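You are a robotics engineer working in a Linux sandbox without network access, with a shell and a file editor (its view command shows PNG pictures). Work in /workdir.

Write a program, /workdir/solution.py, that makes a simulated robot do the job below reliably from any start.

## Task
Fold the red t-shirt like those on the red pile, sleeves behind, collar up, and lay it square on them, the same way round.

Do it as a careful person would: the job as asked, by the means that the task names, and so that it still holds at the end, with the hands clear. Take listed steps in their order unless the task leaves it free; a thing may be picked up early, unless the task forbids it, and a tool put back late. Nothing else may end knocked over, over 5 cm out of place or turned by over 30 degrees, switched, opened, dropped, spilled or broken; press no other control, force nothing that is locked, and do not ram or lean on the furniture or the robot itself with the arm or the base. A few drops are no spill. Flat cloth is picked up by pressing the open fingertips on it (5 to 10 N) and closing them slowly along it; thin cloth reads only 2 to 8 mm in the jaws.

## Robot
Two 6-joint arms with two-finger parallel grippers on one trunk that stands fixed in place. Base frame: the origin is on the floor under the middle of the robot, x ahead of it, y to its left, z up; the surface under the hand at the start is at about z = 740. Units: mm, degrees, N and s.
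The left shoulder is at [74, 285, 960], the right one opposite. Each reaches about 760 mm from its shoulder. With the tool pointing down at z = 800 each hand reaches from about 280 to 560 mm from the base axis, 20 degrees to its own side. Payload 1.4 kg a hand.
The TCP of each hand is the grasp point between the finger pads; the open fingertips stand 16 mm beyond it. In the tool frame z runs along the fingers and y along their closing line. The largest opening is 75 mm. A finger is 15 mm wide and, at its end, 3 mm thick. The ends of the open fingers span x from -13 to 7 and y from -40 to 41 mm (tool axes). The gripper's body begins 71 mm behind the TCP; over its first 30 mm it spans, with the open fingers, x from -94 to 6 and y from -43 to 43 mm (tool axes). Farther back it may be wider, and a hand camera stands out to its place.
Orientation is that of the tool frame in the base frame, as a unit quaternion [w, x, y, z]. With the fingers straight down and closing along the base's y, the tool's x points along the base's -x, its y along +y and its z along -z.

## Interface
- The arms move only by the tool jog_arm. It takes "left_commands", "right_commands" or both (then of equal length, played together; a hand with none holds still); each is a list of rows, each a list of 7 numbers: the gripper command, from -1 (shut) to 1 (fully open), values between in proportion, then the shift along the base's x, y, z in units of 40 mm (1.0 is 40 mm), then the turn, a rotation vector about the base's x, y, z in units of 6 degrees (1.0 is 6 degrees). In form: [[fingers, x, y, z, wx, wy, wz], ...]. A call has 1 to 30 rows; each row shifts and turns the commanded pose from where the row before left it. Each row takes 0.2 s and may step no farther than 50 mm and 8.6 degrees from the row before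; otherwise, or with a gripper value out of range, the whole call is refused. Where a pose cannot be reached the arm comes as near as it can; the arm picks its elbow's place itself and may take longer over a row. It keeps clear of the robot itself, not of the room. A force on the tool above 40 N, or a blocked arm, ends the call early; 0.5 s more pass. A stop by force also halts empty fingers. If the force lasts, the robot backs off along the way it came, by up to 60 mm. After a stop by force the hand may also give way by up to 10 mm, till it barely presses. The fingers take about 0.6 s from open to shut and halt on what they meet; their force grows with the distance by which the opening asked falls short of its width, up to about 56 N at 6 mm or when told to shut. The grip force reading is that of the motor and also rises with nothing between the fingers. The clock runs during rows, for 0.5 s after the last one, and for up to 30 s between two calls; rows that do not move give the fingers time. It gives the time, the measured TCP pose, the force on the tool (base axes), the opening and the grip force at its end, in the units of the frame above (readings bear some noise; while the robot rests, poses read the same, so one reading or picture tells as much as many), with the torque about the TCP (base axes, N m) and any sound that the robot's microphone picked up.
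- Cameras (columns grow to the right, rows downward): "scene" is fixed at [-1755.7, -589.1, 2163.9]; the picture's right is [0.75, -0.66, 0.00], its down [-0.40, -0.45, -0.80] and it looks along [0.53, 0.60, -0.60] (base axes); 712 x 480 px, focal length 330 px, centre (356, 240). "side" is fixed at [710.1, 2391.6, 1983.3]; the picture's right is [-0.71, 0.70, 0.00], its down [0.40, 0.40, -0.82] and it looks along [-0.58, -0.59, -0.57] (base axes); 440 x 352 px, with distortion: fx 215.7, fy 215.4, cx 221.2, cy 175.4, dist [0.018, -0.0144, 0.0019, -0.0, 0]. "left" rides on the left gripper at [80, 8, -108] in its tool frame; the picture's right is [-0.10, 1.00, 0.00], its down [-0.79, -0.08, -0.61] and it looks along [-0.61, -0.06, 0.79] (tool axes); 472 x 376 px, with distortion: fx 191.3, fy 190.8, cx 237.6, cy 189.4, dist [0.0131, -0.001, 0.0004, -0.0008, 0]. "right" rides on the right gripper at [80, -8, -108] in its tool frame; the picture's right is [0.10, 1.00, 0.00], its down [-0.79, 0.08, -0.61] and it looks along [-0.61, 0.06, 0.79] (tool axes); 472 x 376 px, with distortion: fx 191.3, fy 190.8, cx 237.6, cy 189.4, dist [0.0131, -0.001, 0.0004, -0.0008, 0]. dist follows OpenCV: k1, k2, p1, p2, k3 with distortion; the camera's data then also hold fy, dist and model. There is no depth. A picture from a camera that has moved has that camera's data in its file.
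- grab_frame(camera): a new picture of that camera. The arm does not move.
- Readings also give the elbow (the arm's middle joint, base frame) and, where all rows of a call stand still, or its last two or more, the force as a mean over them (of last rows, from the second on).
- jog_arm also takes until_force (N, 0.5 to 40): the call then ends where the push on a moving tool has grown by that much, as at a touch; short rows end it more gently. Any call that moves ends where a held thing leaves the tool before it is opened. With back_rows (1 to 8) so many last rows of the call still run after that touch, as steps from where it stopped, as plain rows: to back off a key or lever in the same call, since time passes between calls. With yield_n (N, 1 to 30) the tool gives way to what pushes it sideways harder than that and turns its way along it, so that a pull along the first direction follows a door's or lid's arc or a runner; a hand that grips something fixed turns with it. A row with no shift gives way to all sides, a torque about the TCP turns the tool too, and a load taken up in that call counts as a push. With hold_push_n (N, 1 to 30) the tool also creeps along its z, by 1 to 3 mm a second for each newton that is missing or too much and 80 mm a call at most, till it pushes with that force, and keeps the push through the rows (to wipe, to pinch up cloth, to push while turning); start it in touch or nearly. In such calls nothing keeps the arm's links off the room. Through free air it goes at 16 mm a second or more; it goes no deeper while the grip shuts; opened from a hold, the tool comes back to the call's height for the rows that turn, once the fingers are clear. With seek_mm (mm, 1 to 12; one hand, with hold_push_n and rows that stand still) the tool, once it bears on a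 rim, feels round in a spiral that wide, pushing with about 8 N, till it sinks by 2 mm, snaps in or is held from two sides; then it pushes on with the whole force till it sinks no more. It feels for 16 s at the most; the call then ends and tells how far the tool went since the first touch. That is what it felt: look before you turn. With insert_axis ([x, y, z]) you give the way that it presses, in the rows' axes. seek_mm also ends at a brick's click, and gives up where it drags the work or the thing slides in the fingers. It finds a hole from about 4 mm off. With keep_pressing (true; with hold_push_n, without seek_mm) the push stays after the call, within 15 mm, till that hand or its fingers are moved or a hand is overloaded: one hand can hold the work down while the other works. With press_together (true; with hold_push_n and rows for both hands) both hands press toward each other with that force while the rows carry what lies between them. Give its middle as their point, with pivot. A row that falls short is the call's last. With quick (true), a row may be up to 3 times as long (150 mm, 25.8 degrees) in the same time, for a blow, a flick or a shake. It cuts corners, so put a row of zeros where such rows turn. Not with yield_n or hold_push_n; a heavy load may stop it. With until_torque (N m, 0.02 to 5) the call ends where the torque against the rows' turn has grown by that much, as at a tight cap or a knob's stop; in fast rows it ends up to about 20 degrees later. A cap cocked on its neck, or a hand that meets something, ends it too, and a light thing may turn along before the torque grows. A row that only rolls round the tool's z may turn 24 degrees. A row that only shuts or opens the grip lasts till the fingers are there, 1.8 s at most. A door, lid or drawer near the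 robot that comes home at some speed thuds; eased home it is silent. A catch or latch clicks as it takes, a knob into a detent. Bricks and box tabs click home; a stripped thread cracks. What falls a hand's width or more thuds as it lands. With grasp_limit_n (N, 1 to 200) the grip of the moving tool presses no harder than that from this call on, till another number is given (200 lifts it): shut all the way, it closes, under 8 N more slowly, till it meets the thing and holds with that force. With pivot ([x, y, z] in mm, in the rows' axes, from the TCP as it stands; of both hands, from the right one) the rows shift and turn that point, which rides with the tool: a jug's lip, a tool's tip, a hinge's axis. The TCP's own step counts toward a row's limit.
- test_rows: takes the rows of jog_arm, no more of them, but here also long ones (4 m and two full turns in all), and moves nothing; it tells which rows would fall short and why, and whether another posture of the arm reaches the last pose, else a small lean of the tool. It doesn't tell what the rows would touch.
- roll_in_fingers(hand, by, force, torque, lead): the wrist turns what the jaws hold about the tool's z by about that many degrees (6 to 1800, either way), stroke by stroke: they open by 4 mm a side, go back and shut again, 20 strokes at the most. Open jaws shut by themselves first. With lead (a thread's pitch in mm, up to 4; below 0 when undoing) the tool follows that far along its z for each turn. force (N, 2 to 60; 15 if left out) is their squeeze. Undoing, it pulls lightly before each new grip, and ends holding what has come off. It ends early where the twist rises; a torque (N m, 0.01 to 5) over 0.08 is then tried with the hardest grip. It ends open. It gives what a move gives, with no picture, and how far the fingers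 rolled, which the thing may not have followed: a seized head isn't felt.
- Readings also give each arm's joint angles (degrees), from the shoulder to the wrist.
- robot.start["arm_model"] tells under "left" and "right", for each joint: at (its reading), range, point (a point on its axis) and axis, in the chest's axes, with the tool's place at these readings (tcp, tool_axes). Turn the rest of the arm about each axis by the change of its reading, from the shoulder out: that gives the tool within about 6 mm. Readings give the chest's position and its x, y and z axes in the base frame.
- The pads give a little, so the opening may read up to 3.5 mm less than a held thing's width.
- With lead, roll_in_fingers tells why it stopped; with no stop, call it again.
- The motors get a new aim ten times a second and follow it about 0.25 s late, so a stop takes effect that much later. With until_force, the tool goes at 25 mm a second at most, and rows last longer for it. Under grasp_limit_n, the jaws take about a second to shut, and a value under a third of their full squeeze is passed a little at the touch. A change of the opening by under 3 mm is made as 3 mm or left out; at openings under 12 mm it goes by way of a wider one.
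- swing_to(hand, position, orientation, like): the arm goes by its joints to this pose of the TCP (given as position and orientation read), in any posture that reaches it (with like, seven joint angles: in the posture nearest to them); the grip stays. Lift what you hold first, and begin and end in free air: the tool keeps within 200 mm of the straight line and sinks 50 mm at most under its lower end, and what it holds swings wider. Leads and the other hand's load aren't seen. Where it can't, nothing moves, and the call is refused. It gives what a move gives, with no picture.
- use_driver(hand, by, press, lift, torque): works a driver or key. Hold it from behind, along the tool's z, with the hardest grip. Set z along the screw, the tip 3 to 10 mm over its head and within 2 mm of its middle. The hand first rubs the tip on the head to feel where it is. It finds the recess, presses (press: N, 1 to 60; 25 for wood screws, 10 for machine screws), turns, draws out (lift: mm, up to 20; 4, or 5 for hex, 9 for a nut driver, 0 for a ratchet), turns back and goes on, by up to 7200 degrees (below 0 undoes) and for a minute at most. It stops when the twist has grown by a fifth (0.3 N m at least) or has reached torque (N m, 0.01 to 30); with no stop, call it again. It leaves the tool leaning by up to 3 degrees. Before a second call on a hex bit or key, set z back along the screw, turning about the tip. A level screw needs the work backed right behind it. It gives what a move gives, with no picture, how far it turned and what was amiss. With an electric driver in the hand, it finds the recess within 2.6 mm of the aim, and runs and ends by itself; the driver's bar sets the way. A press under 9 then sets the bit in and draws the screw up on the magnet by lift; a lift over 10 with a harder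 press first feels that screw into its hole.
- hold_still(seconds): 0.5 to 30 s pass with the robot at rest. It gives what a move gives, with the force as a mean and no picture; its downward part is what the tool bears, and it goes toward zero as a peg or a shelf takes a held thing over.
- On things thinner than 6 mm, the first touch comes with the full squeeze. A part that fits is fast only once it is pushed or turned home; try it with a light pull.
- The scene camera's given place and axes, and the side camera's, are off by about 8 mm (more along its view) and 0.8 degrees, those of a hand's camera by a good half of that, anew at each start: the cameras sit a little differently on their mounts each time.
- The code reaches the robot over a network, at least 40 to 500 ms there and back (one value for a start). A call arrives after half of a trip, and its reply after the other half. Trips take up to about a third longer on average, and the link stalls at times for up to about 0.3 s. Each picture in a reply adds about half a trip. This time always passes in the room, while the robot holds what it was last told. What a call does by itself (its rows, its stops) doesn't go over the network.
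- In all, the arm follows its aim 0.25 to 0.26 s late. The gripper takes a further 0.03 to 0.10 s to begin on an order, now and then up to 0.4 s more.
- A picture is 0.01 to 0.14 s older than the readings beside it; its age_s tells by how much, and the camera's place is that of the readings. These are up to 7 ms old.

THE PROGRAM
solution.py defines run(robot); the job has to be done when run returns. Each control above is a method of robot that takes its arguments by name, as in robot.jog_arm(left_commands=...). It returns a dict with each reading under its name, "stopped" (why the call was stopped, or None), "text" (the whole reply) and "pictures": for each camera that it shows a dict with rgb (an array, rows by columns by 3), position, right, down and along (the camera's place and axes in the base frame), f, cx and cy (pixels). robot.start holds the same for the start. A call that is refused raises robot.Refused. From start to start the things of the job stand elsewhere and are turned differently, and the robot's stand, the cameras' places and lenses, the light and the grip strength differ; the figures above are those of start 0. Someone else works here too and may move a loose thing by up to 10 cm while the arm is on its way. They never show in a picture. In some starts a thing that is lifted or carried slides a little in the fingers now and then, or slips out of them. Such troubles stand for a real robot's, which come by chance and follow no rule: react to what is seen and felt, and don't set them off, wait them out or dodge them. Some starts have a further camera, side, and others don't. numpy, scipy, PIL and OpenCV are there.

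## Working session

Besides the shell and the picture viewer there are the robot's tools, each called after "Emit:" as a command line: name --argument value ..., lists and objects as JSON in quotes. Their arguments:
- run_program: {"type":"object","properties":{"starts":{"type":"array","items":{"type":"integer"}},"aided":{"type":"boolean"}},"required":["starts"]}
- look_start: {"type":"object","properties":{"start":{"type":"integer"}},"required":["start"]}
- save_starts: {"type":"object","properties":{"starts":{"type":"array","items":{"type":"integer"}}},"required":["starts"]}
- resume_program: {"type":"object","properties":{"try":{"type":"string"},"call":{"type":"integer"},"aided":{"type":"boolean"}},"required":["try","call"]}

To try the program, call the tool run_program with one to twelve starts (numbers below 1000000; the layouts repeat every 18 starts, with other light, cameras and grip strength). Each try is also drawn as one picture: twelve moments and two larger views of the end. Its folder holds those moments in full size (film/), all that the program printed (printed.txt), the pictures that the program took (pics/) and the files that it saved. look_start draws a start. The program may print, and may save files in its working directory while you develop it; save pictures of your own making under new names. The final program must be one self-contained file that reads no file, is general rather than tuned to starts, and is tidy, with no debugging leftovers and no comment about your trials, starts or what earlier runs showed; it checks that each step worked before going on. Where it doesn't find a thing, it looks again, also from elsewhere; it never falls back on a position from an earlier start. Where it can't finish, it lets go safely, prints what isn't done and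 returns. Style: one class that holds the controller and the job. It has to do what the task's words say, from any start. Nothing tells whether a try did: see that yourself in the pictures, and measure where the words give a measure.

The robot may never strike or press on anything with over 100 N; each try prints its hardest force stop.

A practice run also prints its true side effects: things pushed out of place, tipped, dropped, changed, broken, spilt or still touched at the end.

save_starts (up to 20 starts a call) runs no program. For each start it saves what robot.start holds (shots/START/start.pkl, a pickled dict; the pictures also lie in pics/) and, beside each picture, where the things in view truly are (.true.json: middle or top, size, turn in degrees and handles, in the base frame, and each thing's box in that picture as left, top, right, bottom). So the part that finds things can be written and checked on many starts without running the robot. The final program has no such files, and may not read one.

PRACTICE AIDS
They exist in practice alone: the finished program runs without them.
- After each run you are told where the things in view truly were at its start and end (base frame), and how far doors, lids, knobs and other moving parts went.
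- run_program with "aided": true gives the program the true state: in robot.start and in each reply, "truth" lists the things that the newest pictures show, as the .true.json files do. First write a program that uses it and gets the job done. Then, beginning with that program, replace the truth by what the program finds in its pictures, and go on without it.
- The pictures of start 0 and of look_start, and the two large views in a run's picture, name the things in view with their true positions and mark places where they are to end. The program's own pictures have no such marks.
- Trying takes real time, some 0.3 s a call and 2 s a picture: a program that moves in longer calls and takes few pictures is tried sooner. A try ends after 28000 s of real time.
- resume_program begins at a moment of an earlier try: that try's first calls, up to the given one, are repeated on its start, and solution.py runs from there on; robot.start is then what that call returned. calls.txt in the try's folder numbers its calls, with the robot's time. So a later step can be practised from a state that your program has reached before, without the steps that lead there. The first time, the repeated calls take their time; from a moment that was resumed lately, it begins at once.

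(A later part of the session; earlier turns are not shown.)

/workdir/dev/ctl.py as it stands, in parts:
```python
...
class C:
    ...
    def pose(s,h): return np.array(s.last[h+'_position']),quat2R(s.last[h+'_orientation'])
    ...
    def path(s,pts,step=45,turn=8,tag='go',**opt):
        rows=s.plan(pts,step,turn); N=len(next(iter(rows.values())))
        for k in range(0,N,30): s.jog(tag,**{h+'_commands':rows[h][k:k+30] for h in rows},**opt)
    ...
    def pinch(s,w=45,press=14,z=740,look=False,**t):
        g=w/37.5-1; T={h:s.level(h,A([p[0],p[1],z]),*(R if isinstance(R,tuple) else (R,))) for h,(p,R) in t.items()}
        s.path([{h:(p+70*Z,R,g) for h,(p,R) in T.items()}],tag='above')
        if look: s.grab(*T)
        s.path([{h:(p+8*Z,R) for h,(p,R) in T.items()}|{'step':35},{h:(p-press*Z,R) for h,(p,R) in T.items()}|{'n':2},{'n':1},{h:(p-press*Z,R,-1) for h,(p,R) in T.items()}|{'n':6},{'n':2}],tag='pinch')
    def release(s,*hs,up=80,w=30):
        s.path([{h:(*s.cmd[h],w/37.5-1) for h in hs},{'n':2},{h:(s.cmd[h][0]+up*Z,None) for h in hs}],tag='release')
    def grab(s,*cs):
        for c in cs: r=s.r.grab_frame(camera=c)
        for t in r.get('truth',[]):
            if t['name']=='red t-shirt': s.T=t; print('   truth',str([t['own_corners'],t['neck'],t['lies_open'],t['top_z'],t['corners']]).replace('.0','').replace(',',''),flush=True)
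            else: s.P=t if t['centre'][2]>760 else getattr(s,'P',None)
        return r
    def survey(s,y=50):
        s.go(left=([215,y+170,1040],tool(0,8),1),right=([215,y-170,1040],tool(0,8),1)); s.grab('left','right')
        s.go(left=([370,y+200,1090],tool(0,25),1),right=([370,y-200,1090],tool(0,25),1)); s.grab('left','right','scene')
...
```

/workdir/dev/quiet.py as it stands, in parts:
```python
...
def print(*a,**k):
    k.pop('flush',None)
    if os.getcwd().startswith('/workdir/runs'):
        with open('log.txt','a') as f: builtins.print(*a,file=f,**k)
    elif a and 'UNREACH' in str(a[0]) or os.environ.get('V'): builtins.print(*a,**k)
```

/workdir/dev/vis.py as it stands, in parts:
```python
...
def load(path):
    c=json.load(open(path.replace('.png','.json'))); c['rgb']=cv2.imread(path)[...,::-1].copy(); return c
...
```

```bash
cd /workdir; cat dev/vis.py dev/show.py dev/ov.py dev/fake.py; ls runs/008_start3 runs/008_start3/*; cat runs/008_start3/calls.txt
```

```text
import numpy as np,cv2,pickle,json,glob,os
def proj(c,P):
    d=P-np.array(c['position']); x=d@np.array(c['right']);y=d@np.array(c['down']);z=d@np.array(c['along'])
    bad=z<1; z=np.where(bad,1,z); x=x/z;y=y/z
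    k=c.get('dist',[0]*5); r2=np.minimum(x*x+y*y,4); f=1+k[0]*r2+k[1]*r2*r2+k[4]*r2**3
    xd=x*f+2*k[2]*x*y+k[3]*(r2+2*x*x); yd=y*f+k[2]*(r2+2*y*y)+2*k[3]*x*y
    u=c['cx']+c['f']*xd; v=c['cy']+c.get('fy',c['f'])*yd
    return np.where(bad,-1e4,u),np.where(bad,-1e4,v)
def ortho(c,z=740,res=2.,X=(0,1000),Y=(-900,900)):
    xs=np.arange(X[1],X[0],-res);ys=np.arange(Y[1],Y[0],-res)
    P=np.stack(np.broadcast_arrays(xs[:,None],ys[None,:],z),-1).astype(float)
    u,v=proj(c,P)
    im=cv2.remap(c['rgb'],(u-.5).astype('f4'),(v-.5).astype('f4'),cv2.INTER_LINEAR)
    return im
def grid(im,res=2.,X=(0,1000),Y=(-900,900)):
    im=im.copy()
    for x in range(int(np.ceil(X[0]/100)*100),X[1],100):
        for y in range(int(np.ceil(Y[0]/100)*100),Y[1],100):
            p=(int((Y[1]-y)/res),int((X[1]-x)/res)); cv2.circle(im,p,1 if y else 2,(0,0,255),-1)
            if y==0: cv2.putText(im,str(x),p,0,.3,(0,0,255))
            if x==int(np.ceil(X[0]/100)*100)+100: cv2.putText(im,str(y),p,0,.3,(0,0,255))
    return im
def load(path):
    c=json.load(open(path.replace('.png','.json'))); c['rgb']=cv2.imread(path)[...,::-1].copy(); return c
def sheet(ims,cols,path,labels=None):
    h=max(i.shape[0] for i in ims);w=max(i.shape[1] for i in ims); rows=-(-len(ims)//cols)
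    g=np.zeros((rows*h,cols*w,3),'u1')
    for k,i in enumerate(ims):
        if i.ndim==2: i=np.dstack([i]*3)
        i=np.ascontiguousarray(i).copy()
        if labels: cv2.putText(i,str(labels[k]),(4,16),0,.55,(0,0,0),3);cv2.putText(i,str(labels[k]),(4,16),0,.55,(255,255,0),1)
        g[k//cols*h:k//cols*h+i.shape[0],k%cols*w:k%cols*w+i.shape[1]]=i
    cv2.imwrite(path,g[...,::-1])
import sys
from vis import *
d=sys.argv[1]
if not os.path.isdir(d): d=sorted(glob.glob(f'/workdir/runs/{int(d):03d}_*'))[int(os.environ.get('K',0))]
lo=int(sys.argv[2]) if len(sys.argv)>2 else 1; hi=int(sys.argv[3]) if len(sys.argv)>3 else 9999
cams=sys.argv[4].split(',') if len(sys.argv)>4 else ['left','right','scene','side']
ims=[];lab=[]
for f in sorted(glob.glob(d+'/pics/*.png')):
    n,cam=os.path.basename(f)[:-4].split('_')
    if not lo<=int(n)<=hi or cam not in cams: continue
    c=load(f); im=c['rgb']
    if cam in('scene','side'):
        u,v=proj(c,np.array([400,-50,950.])); dist=(np.array([400,-50,950.])-c['position'])@np.array(c['along']); w=c['f']*900/dist; 
        s=236/w; im=cv2.warpAffine(im,np.array([[s,0,236-s*u],[0,s,188-s*v]]),(472,376),flags=cv2.INTER_CUBIC)
    ims.append(im);lab.append(f'{n} {cam}')
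sheet(ims,4,'/workdir/v/a.png',lab)
import sys
from vis import *
# top views of the last N hand pictures of each try of a run
N=int(sys.argv[2]) if len(sys.argv)>2 else 4
ims=[];lab=[]
for d in sorted(glob.glob(f'/workdir/runs/{int(sys.argv[1]):03d}_*')):
    fs=[f for f in sorted(glob.glob(d+'/pics/*.png')) if 'left' in f or 'right' in f][-N:]
    for f in fs:
        kw=dict(res=2.5,X=(50,950),Y=(-550,650)); ims.append(grid(ortho(load(f),**kw),**kw)); lab.append(d[-8:]+' '+os.path.basename(f)[:-4])
sheet(ims,4,'/workdir/v/a.png',lab)
# offline dry run: follows the rows exactly and reports clearances
import sys,pickle,json
src=open('/workdir/solution.py').read(); G={}; exec(src,G); globals().update({k:v for k,v in G.items() if k not in('__name__','print')})
def segd(p,q,r,s):
    t=np.linspace(0,1,9)[:,None]; a=p+(q-p)*t; b=r+(s-r)*t
    return np.linalg.norm(a[:,None]-b[None],axis=2).min()
def caps(arm,q):
    p,R,P,Ax=arm.fk(q,True)
    return [(P[0],P[1],45),(P[1],P[2],42),(P[2],P[3],42),(P[3],p+R@A([-44,0,-150]),45),(p+R@A([-44,0,-150]),p+R@A([-44,0,-85]),50),(p+R@A([-30,0,-70]),p,22),(p+R@A([0,0,-130]),p+R@A([80,0,-115]),28)]
def clear(arms,q):
    c={h:caps(arms[h],q[h]) for h in H}
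    aa=min(segd(a,b,u,v)-r-t for a,b,r in c['left'] for u,v,t in c['right'])
    bd=1e9;tb=1e9
    for h in H:
        for a,b,r in c[h][2:]:
            P=a+(b-a)*np.linspace(0,1,5)[:,None]
            bd=min(bd,np.linalg.norm(P-np.clip(P,[-100,-420,830],[110,420,900]),axis=1).min()-r)
        for a,b,r in (c[h][4],c[h][6]): tb=min(tb,min(a[2],b[2])-r-740)
    return aa,bd,tb
class Fake:
    def __init__(s,n):
        s.start=pickle.load(open(f'/workdir/shots/{n}/start.pkl','rb')); s.L=dict(s.start); s.t=0
        s.truth=json.load(open(f'/workdir/shots/{n}/pics/000_scene.true.json'))['things']
        s.arms={h:Arm(s.start['arm_model'][h]) for h in H}; s.q={h:s.arms[h].at for h in H}
    def jog_arm(s,**kw):
        L=s.L=dict(s.L); worst=A([1e9]*3); n=len(kw.get('left_commands',kw.get('right_commands'))); lim=3 if kw.get('quick') else 1
        for i in range(n):
            for h in H:
                if h+'_commands' not in kw: continue
                r=A(kw[h+'_commands'][i]); assert np.linalg.norm(r[1:4])*40<=50*lim and np.linalg.norm(r[4:])*6<=8.6*lim,r
                p=A(L[h+'_position'])+40*r[1:4]; R=rmat(np.radians(6*r[4:]))@quat2R(L[h+'_orientation'])
                L[h+'_position']=list(p); L[h+'_orientation']=list(Rot.from_matrix(R).as_quat()[[3,0,1,2]]); L[h+'_gripper_width']=round((r[0]+1)*37.5,1)
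                s.q[h]=s.arms[h].ik(p,R,s.q[h])[0]
            worst=np.minimum(worst,clear(s.arms,s.q))
        s.t+=n*.2+.5; L['time']=round(s.t,1); L['text']=''; print(f'[{n}: {worst[0]:.0f} {worst[1]:.0f} {worst[2]:.0f}]',end=' ')
        return L
    def grab_frame(s,camera): return {'truth':s.truth,'pictures':{}}
    def hold_still(s,seconds): return s.L
if __name__=='__main__':
    for n in sys.argv[1:]: print('\n== start',n); G['run'](Fake(int(n)))
runs/008_start3/calls.txt
runs/008_start3/film.png
runs/008_start3/log.txt
runs/008_start3/printed.txt
runs/008_start3/solution.py

runs/008_start3:
calls.txt
film
film.png
log.txt
pics
printed.txt
solution.py

runs/008_start3/film:
00_0s.png
01_0s.png
02_7s.png
03_12s.png
04_12s.png
05_20s.png
06_20s.png
07_24s.png
08_31s.png
09_36s.png
10_38s.png
11_41s.png

runs/008_start3/pics:
000_left.json
000_left.png
000_right.json
000_right.png
000_scene.json
000_scene.png
000_side.json
000_side.png
001_scene.json
001_scene.png
007_scene.json
007_scene.png
010_scene.json
010_scene.png
012_left.json
012_left.png
013_scene.json
013_scene.png
015_left.json
015_left.png
019_scene.json
019_scene.png
020_left.json
020_left.png
021_right.json
021_right.png
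025_scene.json
025_scene.png
026_side.json
026_side.png
027_left.json
027_left.png
028_right.json
028_right.png
1 0.1 s grab_frame
2 2.7 s jog_arm
3 7.3 s jog_arm
4 12.4 s jog_arm
5 12.5 s grab_frame
6 19.5 s jog_arm
7 19.6 s grab_frame
8 23.7 s jog_arm
9 23.7 s grab_frame
10 23.8 s grab_frame
11 25.7 s jog_arm
12 25.7 s grab_frame
13 30.6 s jog_arm
14 35.5 s jog_arm
15 35.6 s grab_frame
16 35.7 s grab_frame
17 35.8 s grab_frame
18 36.6 s jog_arm
19 37.4 s jog_arm
20 38.2 s jog_arm
21 38.3 s grab_frame
22 38.4 s grab_frame
23 38.5 s grab_frame
24 38.6 s grab_frame
25 41.0 s jog_arm
```

```bash
cd /workdir/dev; python show.py /workdir/runs/008_start3 0; cat /workdir/runs/008_start3/log.txt | cut -c1-260
```

```text
   truth [[[357 395 743] [524 67 742] [534 -62 741] [470 -138 741]] [263 -197 746] 0.32 799 [[536 -128 755] [367 403 747] [316 389 753] [274 -241 755]]]
above rt 3 t 2.7  l [354 378 827] e[0 1 1] F[-2 -1  0] w49.9 g0.1 r [509  67 828] e[ 2 -1  1] F[-6 -6 -1] w49.9 g0.0
pinch rt 43 t 7.3  l [353 378 756] e[-0  1 13] F[-1  1 10] w4.0 g42.5 r [514  77 764] e[ 7  9 20] F[-1  0  4] w2.2 g54.1
go rt 55 t 12.4  l [ 383  280 1444] e[ 3 -2 -6] F[ 0 -0 -3] w4.0 g41.9 r [ 384 -122 1442] e[ 4  0 -8] F[-2 -0 -4] w2.2 g54.4
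   truth [[[379 279 1469] [400 -111 1441] [347 -109 871] [435 344 916]] [383 126 784] 0.11 1476 [[411 -149 866] [446 337 927] [375 340 871] [344 -112 879]]]
go rt 59 t 19.5  l [ 687  283 1077] e[-3  1 -3] F[-10   0  -6] w4.0 g42.4 r [ 686 -121 1076] e[-4  2 -4] F[-10  -2  -4] w2.2 g54.2
   truth [[[701 283 1095] [703 -117 1063] [298 -151 748] [402 292 741]] [215 112 742] 0.63 1101 [[302 -175 744] [711 -116 1072] [713 288 1064] [263 289 743]]]
go rt 32 t 23.7  l [ 269   80 1042] e[-1  0  3] F[1 0 2] w74.8 g0.1 r [ 677 -198 1049] e[ -3   2 -11] F[5 0 2] w2.2 g53.5
   truth [[[882 52 751] [694 -197 1034] [294 -154 744] [440 278 741]] [225 114 742] 0.7 1044 [[697 -198 1044] [886 58 742] [361 316 762] [198 48 742]]]
above rt 12 t 25.7  l [261 -46 827] e[1 5 1] F[-3  6 -1] w49.7 g0.0
   truth [[[882 52 751] [694 -197 1034] [294 -154 744] [440 278 741]] [225 114 742] 0.7 1044 [[697 -198 1044] [886 58 742] [361 316 762] [198 48 742]]]
pinch rt 37 t 30.6  l [263 -52 763] e[ 3 -0 20] F[-0  0  8] w3.1 g57.2
go rt 46 t 35.5  l [ 330  352 1371] e[ 0  3 -9] F[ 2 -3  4] w3.1 g57.8 r [ 333 -210 1376] e[ 3  0 -4] F[-0  0 -2] w2.2 g53.9
   truth [[[375 -168 927] [351 -202 1374] [305 295 1281] [360 366 869]] [270 349 1229] 0.13 1415 [[332 -205 1365] [366 -198 1352] [364 379 971] [291 391 1025]]]
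spread rt 6 t 36.6  l [ 331  359 1371] e[ 1 -1 -9] F[-0 -2 -2] w3.1 g57.8 r [ 332 -216 1377] e[ 2  3 -3] F[ 0  3 -1] w2.2 g53.9
spread rt 6 t 37.4  l [ 333  363 1370] e[  3  -4 -10] F[ 1 -3 -2] w3.1 g57.7 r [ 331 -220 1376] e[ 1  7 -4] F[0 3 0] w2.2 g53.8
spread rt 6 t 38.2  l [ 334  367 1371] e[ 4 -8 -9] F[-1 -3 -2] w3.1 g58.1 r [ 331 -225 1376] e[ 1 10 -4] F[ 1  4 -1] w2.2 g53.8
   truth [[[386 -166 932] [349 -217 1374] [320 317 1270] [388 356 872]] [278 394 1226] 0.12 1412 [[330 -220 1365] [368 -210 1353] [375 389 1016] [260 395 1148]]]
go rt 18 t 41.0  l [ 221  365 1384] e[-469   -2  615] F[ 0 -2 -2] w3.1 g57.6 r [ 215 -224 1385] e[-475    3  615] F[-1  1  1] w2.2 g53.7
   NOTE ["left hand out of reach, approached as far as the arm can: row 5 (row 5: the arm can't take that pose from this posture; short by 27.0 mm and 7.0 degrees)", "right hand out of reach, approached as far as the arm can: row 5 (row 5: the arm can't take t
```

View /workdir/v/a.png

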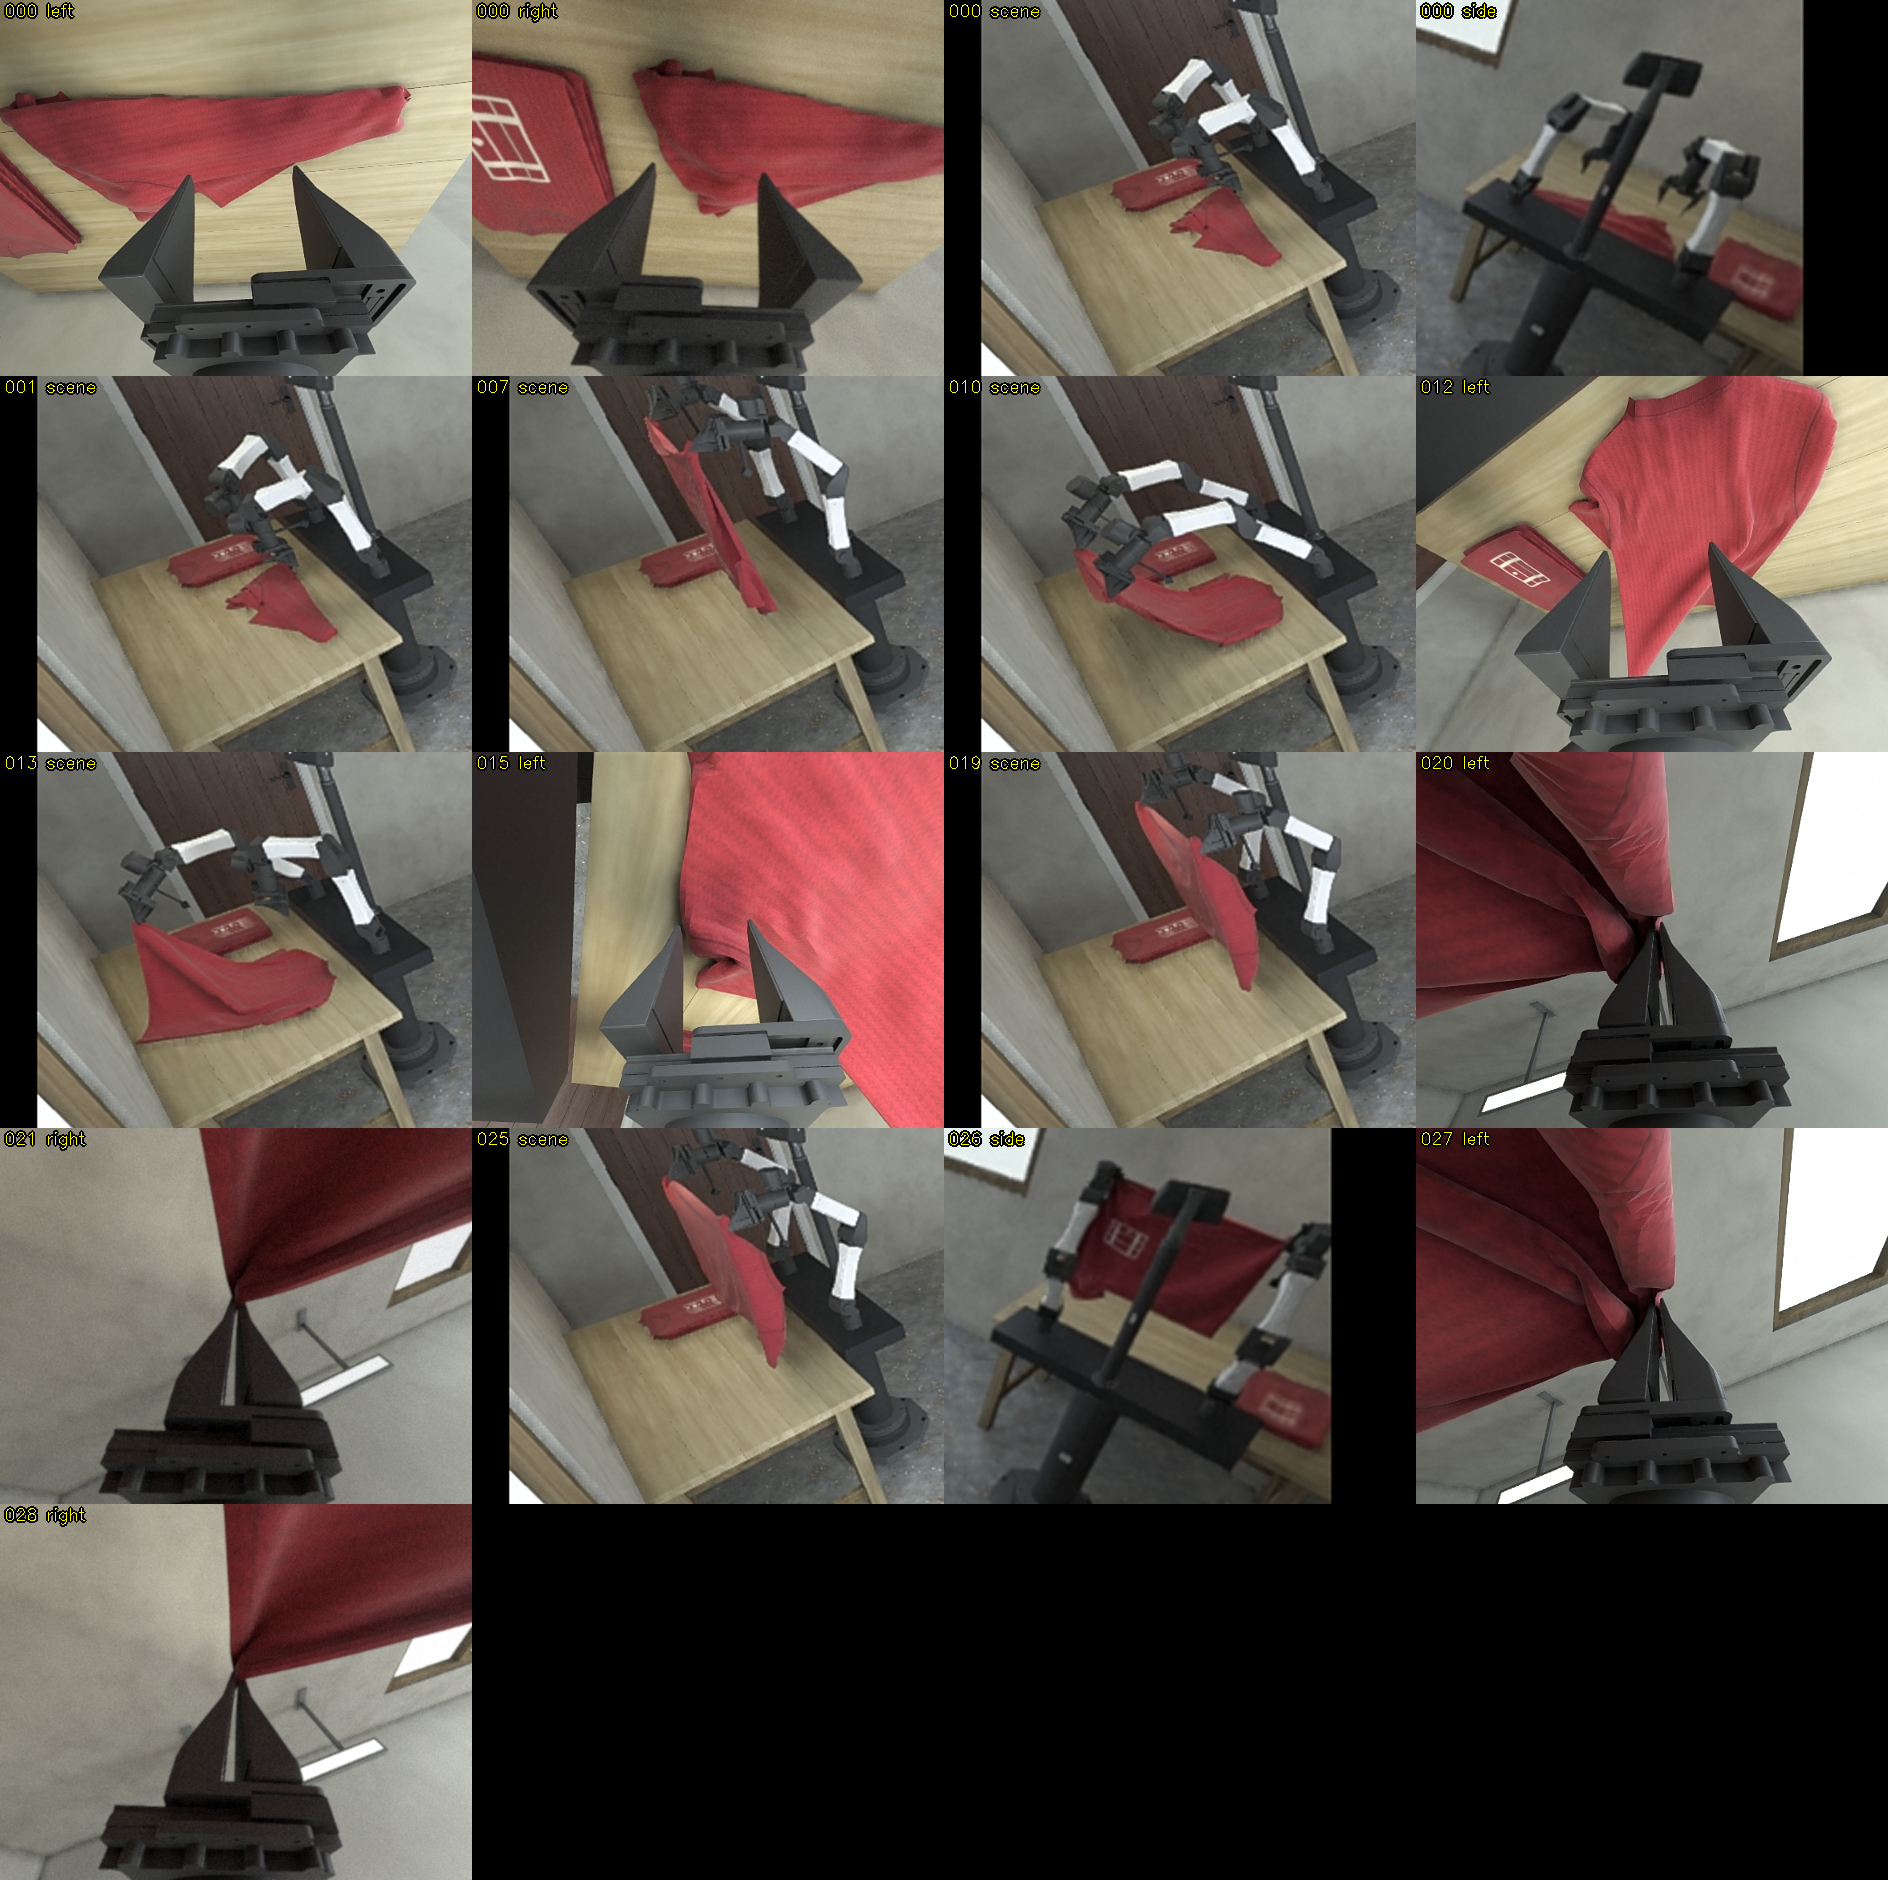

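View /workdir/runs/008_start3/film.png

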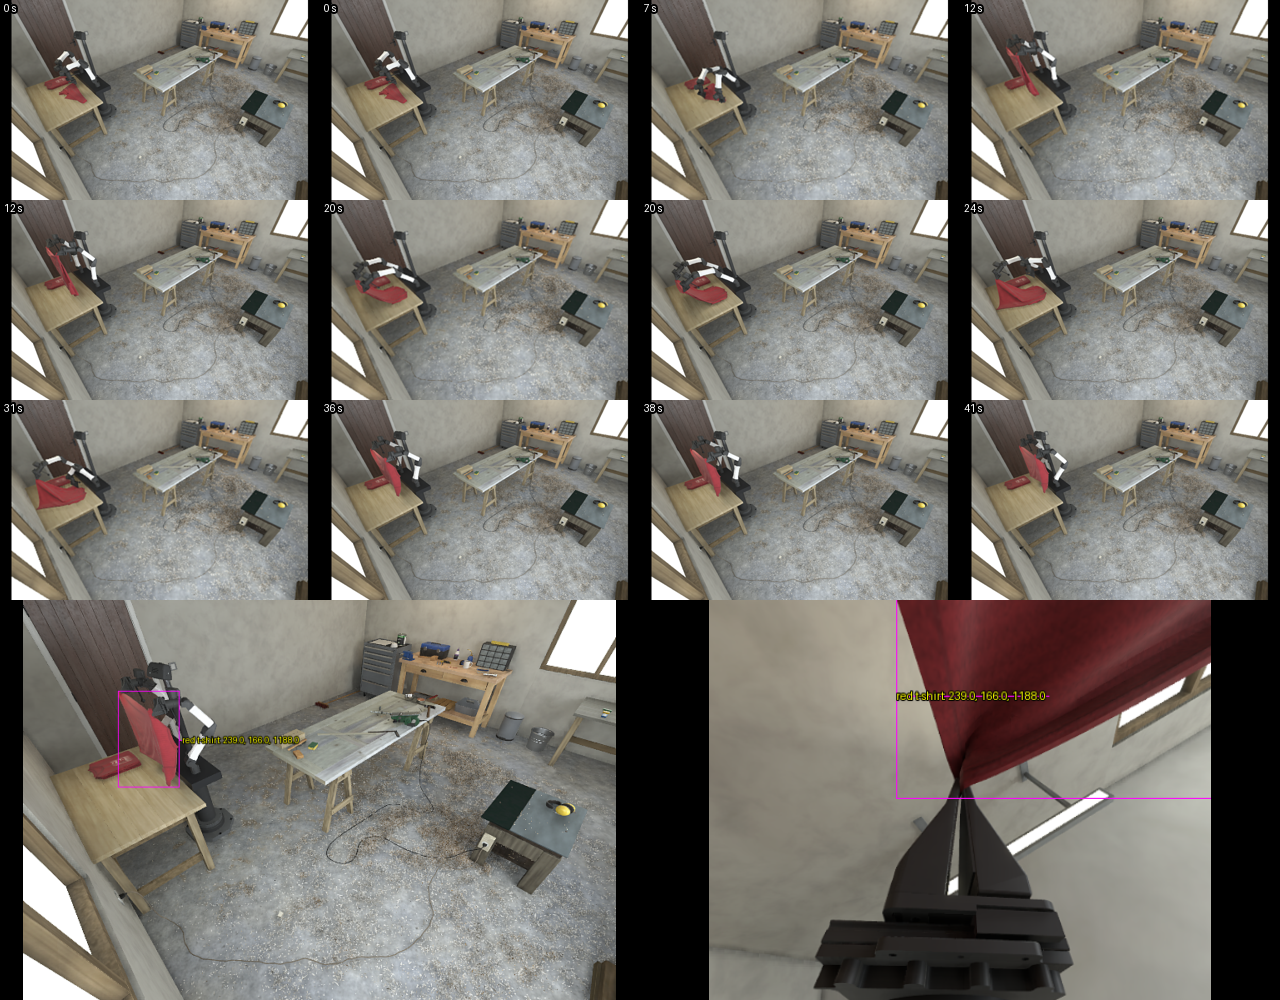

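```bash
cd /workdir; cat mk dev/quiet.py; python - <<'E'
import pickle
for n in range(18):
    s=pickle.load(open(f'shots/{n}/start.pkl','rb')); print(n,s['left_position'],s['right_position'],list(s['pictures']))
E
cat > dev/e.py <<'E'
def hang(c):
    c.grab('scene'); k=A(c.T['own_corners']); ax=k[0]-A(c.T['centre']); ax[2]=0; ax/=np.linalg.norm(ax)
    a=k[0]-18*ax+[-5,0,0]; b=k[1]+[-12,5,0]
    c.pinch(left=(a,70),right=(b,None),w=50)
    c.path([dict(left=(a+[0,-20,150],40),right=(b+[-40,-40,150],30)),dict(left=([420,230,1050],0),right=([420,-130,1050],0)),bar([380,80,1450],0,405,(None,100))])
def bar(cen,ang,w=405,R=0,**kw):
    u=A([-np.sin(np.radians(ang)),np.cos(np.radians(ang)),0]); cen=A(cen)
    return {h:(cen+sg*u*w/2,R) for h,sg in zip(H,(1,-1))}|kw
def taut(c,cen,w,R,ang=0):
    u=A([-np.sin(np.radians(ang)),np.cos(np.radians(ang)),0])
    for k in range(9):
        c.path([bar(cen,ang,w+k*14,R=R)],tag='spread')
        if (c.pose('left')[0]-c.cmd['left'][0]-c.pose('right')[0]+c.cmd['right'][0])@u<-11: break
    return (c.pose('left')[0]-c.pose('right')[0])@u
def job(c):
    hang(c)
    x0=240
    c.path([bar([x0,80,1450],0,R=(None,100),step=30),{'n':2},bar([x0+5,80,1400],0,R=(None,90),step=25),bar([x0+120,80,1300],0,R=(None,80),step=35),bar([x0+280,80,1180],0,R=(None,70),step=35),bar([700,80,1080],0,R=(None,60),step=35)])
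    c.path([dict(left=(None,None,0.2)),{'n':2},dict(left=([560,300,1130],(0,50)),right=([680,-200,1060],(0,60))),dict(left=([270,80,1040],(-20,10),1))])
    c.grab('left')
    nk=A(c.T['neck']); s=nk+[28,-175,0]
    c.pinch(left=(s,-60),w=50,look=True)
    c.path([dict(left=(s+[30,40,150],-40)),dict(left=([380,200,1150],(0,60)),right=([480,-220,1200],(0,70))),bar([330,70,1330],0,560,R=(None,85))])
    w=taut(c,[330,70,1330],585,(None,85))
    c.grab('scene')
    c.path([bar([215,70,1290],0,w,R=(None,72),step=30),{'n':3},bar([215,70,1215],0,w,R=(None,60),step=25),bar([330,70,1110],0,w,R=(None,50),step=35),bar([560,70,910],0,w,R=(None,45),step=35),bar([715,70,790],0,w,R=(None,50),step=35),bar([715,70,765],0,w,R=(None,50))])
    c.release(*H); c.survey()
def run(robot):
    try: job(C(robot))
    except Short: print('SHORT')
E
sh mk; cd dev; python fake.py 0 3 8 12 5 9
```

```text
cd /workdir; cat dev/kin.py dev/model.py dev/quiet.py dev/ctl.py dev/e.py > solution.py; date
import builtins
def print(*a,**k):
    k.pop('flush',None)
    if os.getcwd().startswith('/workdir/runs'):
        with open('log.txt','a') as f: builtins.print(*a,file=f,**k)
    elif a and 'UNREACH' in str(a[0]) or os.environ.get('V'): builtins.print(*a,**k)
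0 [272.4, 29.1, 964.8] [325.0, -223.0, 963.8] ['scene', 'right', 'left', 'side']
1 [323.2, 225.9, 963.2] [270.0, -42.2, 963.0] ['scene', 'right', 'left', 'side']
2 [265.1, 64.9, 965.0] [298.5, -147.9, 1014.5] ['scene', 'right', 'left', 'side']
3 [303.6, 137.8, 964.1] [305.9, -134.6, 964.3] ['scene', 'right', 'left', 'side']
4 [269.0, 55.1, 964.0] [287.9, -170.2, 1013.9] ['scene', 'right', 'left', 'side']
5 [272.0, 24.2, 964.6] [322.0, -228.3, 964.0] ['scene', 'right', 'left', 'side']
6 [299.8, 147.1, 964.3] [257.7, -87.3, 1015.8] ['scene', 'right', 'left', 'side']
7 [329.0, 219.9, 990.4] [268.3, -45.3, 963.9] ['scene', 'right', 'left', 'side']
8 [304.3, 140.1, 964.6] [347.9, -186.6, 963.4] ['scene', 'right', 'left', 'side']
9 [264.7, 65.9, 964.8] [329.8, -216.7, 963.7] ['scene', 'right', 'left', 'side']
10 [297.1, 148.9, 963.9] [345.3, -189.7, 963.4] ['scene', 'right', 'left', 'side']
11 [265.6, 63.2, 965.1] [300.6, -144.3, 963.8] ['scene', 'right', 'left', 'side']
12 [297.3, 151.5, 1024.8] [313.3, -113.7, 963.8] ['scene', 'right', 'left', 'side']
13 [285.5, 171.6, 1019.2] [266.3, -57.6, 963.7] ['scene', 'right', 'left', 'side']
14 [314.9, 110.5, 964.3] [347.2, -186.1, 963.4] ['scene', 'right', 'left', 'side']
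15 [267.2, 54.0, 965.5] [326.3, -222.5, 1004.4] ['scene', 'right', 'left', 'side']
16 [262.5, 78.4, 1003.6] [295.1, -155.8, 1020.3] ['scene', 'right', 'left', 'side']
17 [321.0, 229.1, 963.1] [264.4, -64.8, 964.0] ['scene', 'right', 'left', 'side']
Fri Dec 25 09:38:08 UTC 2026

== start 0
[9: 171 154 121] [13: 217 184 37] [22: 225 196 75] [27: 323 239 284] [16: 249 190 281] Traceback (most recent call last):
  File "/workdir/dev/fake.py", line 40, in <module>
    for n in sys.argv[1:]: print('\n== start',n); G['run'](Fake(int(n)))
                                                  ~~~~~~~~^^^^^^^^^^^^^^
  File "<string>", line 174, in run
  File "<string>", line 167, in job
  File "<string>", line 122, in pinch
  File "<string>", line 120, in level
TypeError: 'NoneType' object is not subscriptable
```

```bash
cd /workdir; sed -i "s/    nk=A(c.T\['neck'\]); s=nk+\[28,-175,0\]/    nk=A(c.T['neck']) if c.T['lies_open']>.4 else A([230,110,742]); s=nk+[28,-175,0]/" dev/e.py; sh mk; cd dev; python fake.py 0 3 8 12 5 9 1 10
```

```text
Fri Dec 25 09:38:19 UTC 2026

== start 0
[9: 171 154 121] [13: 217 184 37] [22: 225 196 75] [27: 323 239 284] [16: 249 190 281] [6: 102 87 121] [13: 113 80 37] [19: 124 82 75] [1: 478 249 492] [1: 485 250 492] [1: 491 249 492] [1: 496 249 492] [1: 499 248 492] [1: 496 248 492] [1: 492 248 492] [1: 489 247 492] [1: 485 247 492] [30: 447 196 56] [2: 510 216 10] [5: 510 216 10] [13: 243 153 112] [4: 257 187 355] 
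== start 3
[9: 181 161 121] [13: 218 169 37] [22: 226 172 75] [27: 323 239 284] [16: 249 190 281] [6: 102 87 121] [13: 113 80 37] [19: 124 82 75] [1: 478 249 492] [1: 485 250 492] [1: 491 249 492] [1: 497 249 492] [1: 499 248 492] [1: 495 248 492] [1: 492 248 492] [1: 488 247 492] [1: 485 247 492] [30: 446 196 56] [2: 510 216 10] [5: 510 216 10] [13: 243 153 112] [4: 257 187 355] 
== start 8
[9: 221 168 117] [13: 221 168 35] [22: 229 180 75] [27: 323 239 284] [16: 249 190 281] [6: 102 87 121] [13: 113 80 37] [19: 124 82 75] [1: 478 249 492] [1: 485 250 492] [1: 491 249 492] [1: 496 249 492] [1: 499 248 492] [1: 495 248 492] [1: 492 248 492] [1: 488 247 492] [1: 485 247 492] [30: 446 196 56] [2: 510 216 10] [5: 510 216 10] [13: 243 153 112] [4: 257 187 355] 
== start 12
[9: 179 187 121] [13: 209 173 37] [22: 217 184 75] [27: 323 239 284] [16: 249 190 281] [6: 102 87 121] [13: 113 80 37] [19: 124 82 75] [1: 478 249 492] [1: 485 250 492] [1: 491 249 492] [1: 497 249 492] [1: 499 248 492] [1: 496 248 492] [1: 492 248 492] [1: 489 247 492] [1: 485 247 492] [30: 446 196 56] [2: 510 216 10] [5: 510 216 10] [13: 243 153 112] [4: 257 187 355] 
== start 5
[9: 169 151 121] [13: 222 184 37] [22: 231 185 75] [27: 323 239 284] [16: 249 190 281] [6: 102 87 121] [13: 113 80 37] [19: 124 82 75] [1: 478 249 492] [1: 485 250 492] [1: 491 249 492] [1: 497 249 492] [1: 499 248 492] [1: 496 248 492] [1: 492 248 492] [1: 489 247 492] [1: 485 247 492] [30: 447 196 56] [2: 510 216 10] [5: 510 216 10] [13: 243 153 112] [4: 257 187 355] 
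== start 9
[10: 200 168 106] [13: 207 187 24] [22: 214 197 65] [27: 323 239 284] [16: 249 190 281] [6: 102 87 121] [13: 113 80 37] [19: 124 82 75] [1: 478 249 492] [1: 485 250 492] [1: 491 249 492] [1: 497 249 492] [1: 499 248 492] [1: 496 248 492] [1: 492 248 492] [1: 489 247 492] [1: 485 247 492] [30: 446 196 56] [2: 510 216 10] [5: 510 216 10] [13: 243 153 112] [4: 257 187 355] 
== start 1
[9: 178 153 106] [13: 224 143 24] [23: 233 152 66] [27: 323 239 284] [16: 249 190 281] [6: 102 87 121] [13: 113 80 37] [19: 124 82 75] [1: 478 249 492] [1: 485 250 492] [1: 491 249 492] [1: 497 249 492] [1: 499 248 492] [1: 496 248 492] [1: 492 248 492] [1: 489 247 492] [1: 485 247 492] [30: 446 196 56] [2: 510 216 10] [5: 510 216 10] [13: 243 153 112] [4: 257 187 355] 
== start 10
[9: 212 179 118] [13: 212 173 35] [22: 220 185 75] [27: 323 239 284] [16: 249 190 281] [6: 102 87 121] [13: 113 80 37] [19: 124 82 75] [1: 478 249 492] [1: 485 250 492] [1: 491 249 492] [1: 497 249 492] [1: 499 248 492] [1: 496 248 492] [1: 492 248 492] [1: 489 247 492] [1: 485 247 492] [30: 447 196 56] [2: 510 216 10] [5: 510 216 10] [13: 243 153 112] [4: 257 187 355] 
```

```bash
cd /workdir; sed -i "s/bar(\[715,70,790\],0,w,R=(None,50),step=35),bar(\[715,70,765\],0,w,R=(None,50))/bar([705,70,795],0,w,R=(None,45),step=35),bar([705,70,770],0,w,R=(None,45))/" dev/e.py; sh mk; cd dev; python fake.py 0
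```

```text
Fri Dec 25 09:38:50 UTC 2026

== start 0
[9: 171 154 121] [13: 217 184 37] [22: 225 196 75] [27: 323 239 284] [16: 249 190 281] [6: 102 87 121] [13: 113 80 37] [19: 124 82 75] [1: 478 249 492] [1: 485 250 492] [1: 491 249 492] [1: 496 249 492] [1: 499 248 492] [1: 496 248 492] [1: 492 248 492] [1: 489 247 492] [1: 485 247 492] [30: 447 196 71] [2: 510 215 27] [5: 510 215 27] [13: 243 153 128] [4: 257 187 355] 
```

Emit:
run_program --starts '[0,3,8,12,5,9,1,10]' --aided true

```text
start 0: the program ran to its end; ended at 51 s after 24 calls; force stops 0; side effects: none; picture: runs/009_start0/film.png
truly, at the start (base frame, mm): red t-shirt middle [386.0, -118.0, 756.0], its own corners (two of the hem, then the upper outer ends) [[383.0, 272.0, 743.0], [523.0, -69.0, 742.0], [523.0, -199.0, 741.0], [453.0, -269.0, 741.0]], the middle of its top edge [242.0, -311.0, 746.0], 33% lying open; folded red t-shirt middle [495.0, -555.0, 769.0], turned -88.0 degrees; folded red t-shirt middle [500.0, -550.0, 749.0], turned -90.0 degrees
truly, at the end (base frame, mm): red t-shirt middle [525.0, 139.0, 747.0], its own corners (two of the hem, then the upper outer ends) [[311.0, -205.0, 742.0], [699.0, -230.0, 747.0], [608.0, 309.0, 748.0], [343.0, 326.0, 741.0]], the middle of its top edge [567.0, 446.0, 751.0], 81% lying open

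start 3: the program ran to its end; ended at 50 s after 24 calls; force stops 0; side effects: none; picture: runs/009_start3/film.png
truly, at the start (base frame, mm): red t-shirt middle [391.0, 7.0, 756.0], its own corners (two of the hem, then the upper outer ends) [[357.0, 395.0, 743.0], [524.0, 67.0, 742.0], [534.0, -62.0, 741.0], [470.0, -138.0, 741.0]], the middle of its top edge [263.0, -197.0, 746.0], 32% lying open; folded red t-shirt middle [464.0, -454.0, 769.0], turned -88.0 degrees; folded red t-shirt middle [470.0, -449.0, 749.0], turned -91.0 degrees
truly, at the end (base frame, mm): red t-shirt middle [525.0, 154.0, 747.0], its own corners (two of the hem, then the upper outer ends) [[320.0, -163.0, 742.0], [722.0, -212.0, 746.0], [607.0, 306.0, 747.0], [304.0, 355.0, 741.0]], the middle of its top edge [592.0, 400.0, 746.0], 81% lying open

start 8: the program ran to its end; ended at 77 s after 25 calls; force stops 0; side effects: none; picture: runs/009_start8/film.png
truly, at the start (base frame, mm): red t-shirt middle [425.0, 5.0, 756.0], its own corners (two of the hem, then the upper outer ends) [[377.0, 392.0, 743.0], [556.0, 69.0, 742.0], [570.0, -59.0, 741.0], [509.0, -137.0, 741.0]], the middle of its top edge [304.0, -204.0, 746.0], 32% lying open; folded red t-shirt middle [406.0, -487.0, 769.0], turned -83.0 degrees; folded red t-shirt middle [409.0, -476.0, 749.0], turned -85.0 degrees
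truly, at the end (base frame, mm): red t-shirt middle [520.0, 144.0, 747.0], its own corners (two of the hem, then the upper outer ends) [[297.0, -185.0, 742.0], [717.0, -229.0, 750.0], [605.0, 297.0, 745.0], [279.0, 333.0, 741.0]], the middle of its top edge [577.0, 408.0, 776.0], 82% lying open

start 12: the program ran to its end; ended at 60 s after 24 calls; force stops 0; side effects: none; picture: runs/009_start12/film.png
truly, at the start (base frame, mm): red t-shirt middle [399.0, -39.0, 756.0], its own corners (two of the hem, then the upper outer ends) [[419.0, 350.0, 743.0], [539.0, 2.0, 742.0], [531.0, -127.0, 741.0], [457.0, -194.0, 741.0]], the middle of its top edge [244.0, -224.0, 746.0], 33% lying open; folded red t-shirt middle [423.0, -475.0, 769.0], turned -85.0 degrees; folded red t-shirt middle [426.0, -466.0, 749.0], turned -87.0 degrees
truly, at the end (base frame, mm): red t-shirt middle [532.0, 142.0, 747.0], its own corners (two of the hem, then the upper outer ends) [[293.0, -195.0, 742.0], [746.0, -223.0, 753.0], [597.0, 307.0, 753.0], [339.0, 346.0, 741.0]], the middle of its top edge [584.0, 387.0, 744.0], 79% lying open

start 5: the program ran to its end; ended at 55 s after 24 calls; force stops 0; side effects: none; picture: runs/009_start5/film.png
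truly, at the start (base frame, mm): red t-shirt middle [408.0, -116.0, 756.0], its own corners (two of the hem, then the upper outer ends) [[370.0, 272.0, 743.0], [540.0, -55.0, 742.0], [551.0, -184.0, 741.0], [488.0, -261.0, 741.0]], the middle of its top edge [281.0, -321.0, 746.0], 33% lying open; folded red t-shirt middle [413.0, -582.0, 769.0], turned -82.0 degrees; folded red t-shirt middle [416.0, -570.0, 749.0], turned -84.0 degrees
truly, at the end (base frame, mm): red t-shirt middle [528.0, 143.0, 746.0], its own corners (two of the hem, then the upper outer ends) [[302.0, -189.0, 752.0], [673.0, -214.0, 747.0], [607.0, 303.0, 760.0], [328.0, 343.0, 741.0]], the middle of its top edge [567.0, 376.0, 760.0], 80% lying open

start 9: the program ran to its end; ended at 57 s after 25 calls; force stops 0; side effects: none; picture: runs/009_start9/film.png
truly, at the start (base frame, mm): red t-shirt middle [493.0, -38.0, 756.0], its own corners (two of the hem, then the upper outer ends) [[562.0, 346.0, 743.0], [637.0, -15.0, 742.0], [613.0, -142.0, 741.0], [531.0, -199.0, 741.0]], the middle of its top edge [316.0, -201.0, 746.0], 32% lying open; folded red t-shirt middle [561.0, -520.0, 769.0], turned -91.0 degrees; folded red t-shirt middle [567.0, -519.0, 749.0], turned -94.0 degrees
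truly, at the end (base frame, mm): red t-shirt middle [508.0, 132.0, 746.0], its own corners (two of the hem, then the upper outer ends) [[331.0, -195.0, 741.0], [731.0, -223.0, 756.0], [593.0, 297.0, 745.0], [228.0, 329.0, 699.0]], the middle of its top edge [560.0, 337.0, 756.0], 80% lying open

start 1: the program ran to its end; ended at 64 s after 26 calls; force stops 0; side effects: none; picture: runs/009_start1/film.png
truly, at the start (base frame, mm): red t-shirt middle [389.0, 81.0, 756.0], its own corners (two of the hem, then the upper outer ends) [[336.0, 467.0, 743.0], [519.0, 147.0, 742.0], [535.0, 19.0, 741.0], [475.0, -60.0, 741.0]], the middle of its top edge [271.0, -129.0, 746.0], 32% lying open; folded red t-shirt middle [426.0, -353.0, 769.0], turned -98.0 degrees; folded red t-shirt middle [431.0, -353.0, 749.0], turned -100.0 degrees
truly, at the end (base frame, mm): red t-shirt middle [519.0, 134.0, 746.0], its own corners (two of the hem, then the upper outer ends) [[298.0, -192.0, 763.0], [669.0, -228.0, 749.0], [593.0, 308.0, 747.0], [340.0, 324.0, 741.0]], the middle of its top edge [561.0, 389.0, 761.0], 80% lying open; folded red t-shirt middle [426.0, -353.0, 769.0], turned -98.0 degrees; folded red t-shirt middle [431.0, -353.0, 749.0], turned -100.0 degrees

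start 10: the program ran to its end; ended at 55 s after 25 calls; force stops 0; side effects: none; picture: runs/009_start10/film.png
truly, at the start (base frame, mm): red t-shirt middle [421.0, 18.0, 756.0], its own corners (two of the hem, then the upper outer ends) [[442.0, 407.0, 743.0], [561.0, 58.0, 742.0], [553.0, -71.0, 741.0], [479.0, -137.0, 741.0]], the middle of its top edge [265.0, -166.0, 746.0], 32% lying open; folded red t-shirt middle [486.0, -451.0, 769.0], turned -71.0 degrees; folded red t-shirt middle [486.0, -448.0, 749.0], turned -74.0 degrees
truly, at the end (base frame, mm): red t-shirt middle [521.0, 129.0, 746.0], its own corners (two of the hem, then the upper outer ends) [[297.0, -218.0, 742.0], [689.0, -225.0, 754.0], [605.0, 301.0, 750.0], [336.0, 312.0, 741.0]], the middle of its top edge [555.0, 393.0, 766.0], 80% lying open
```

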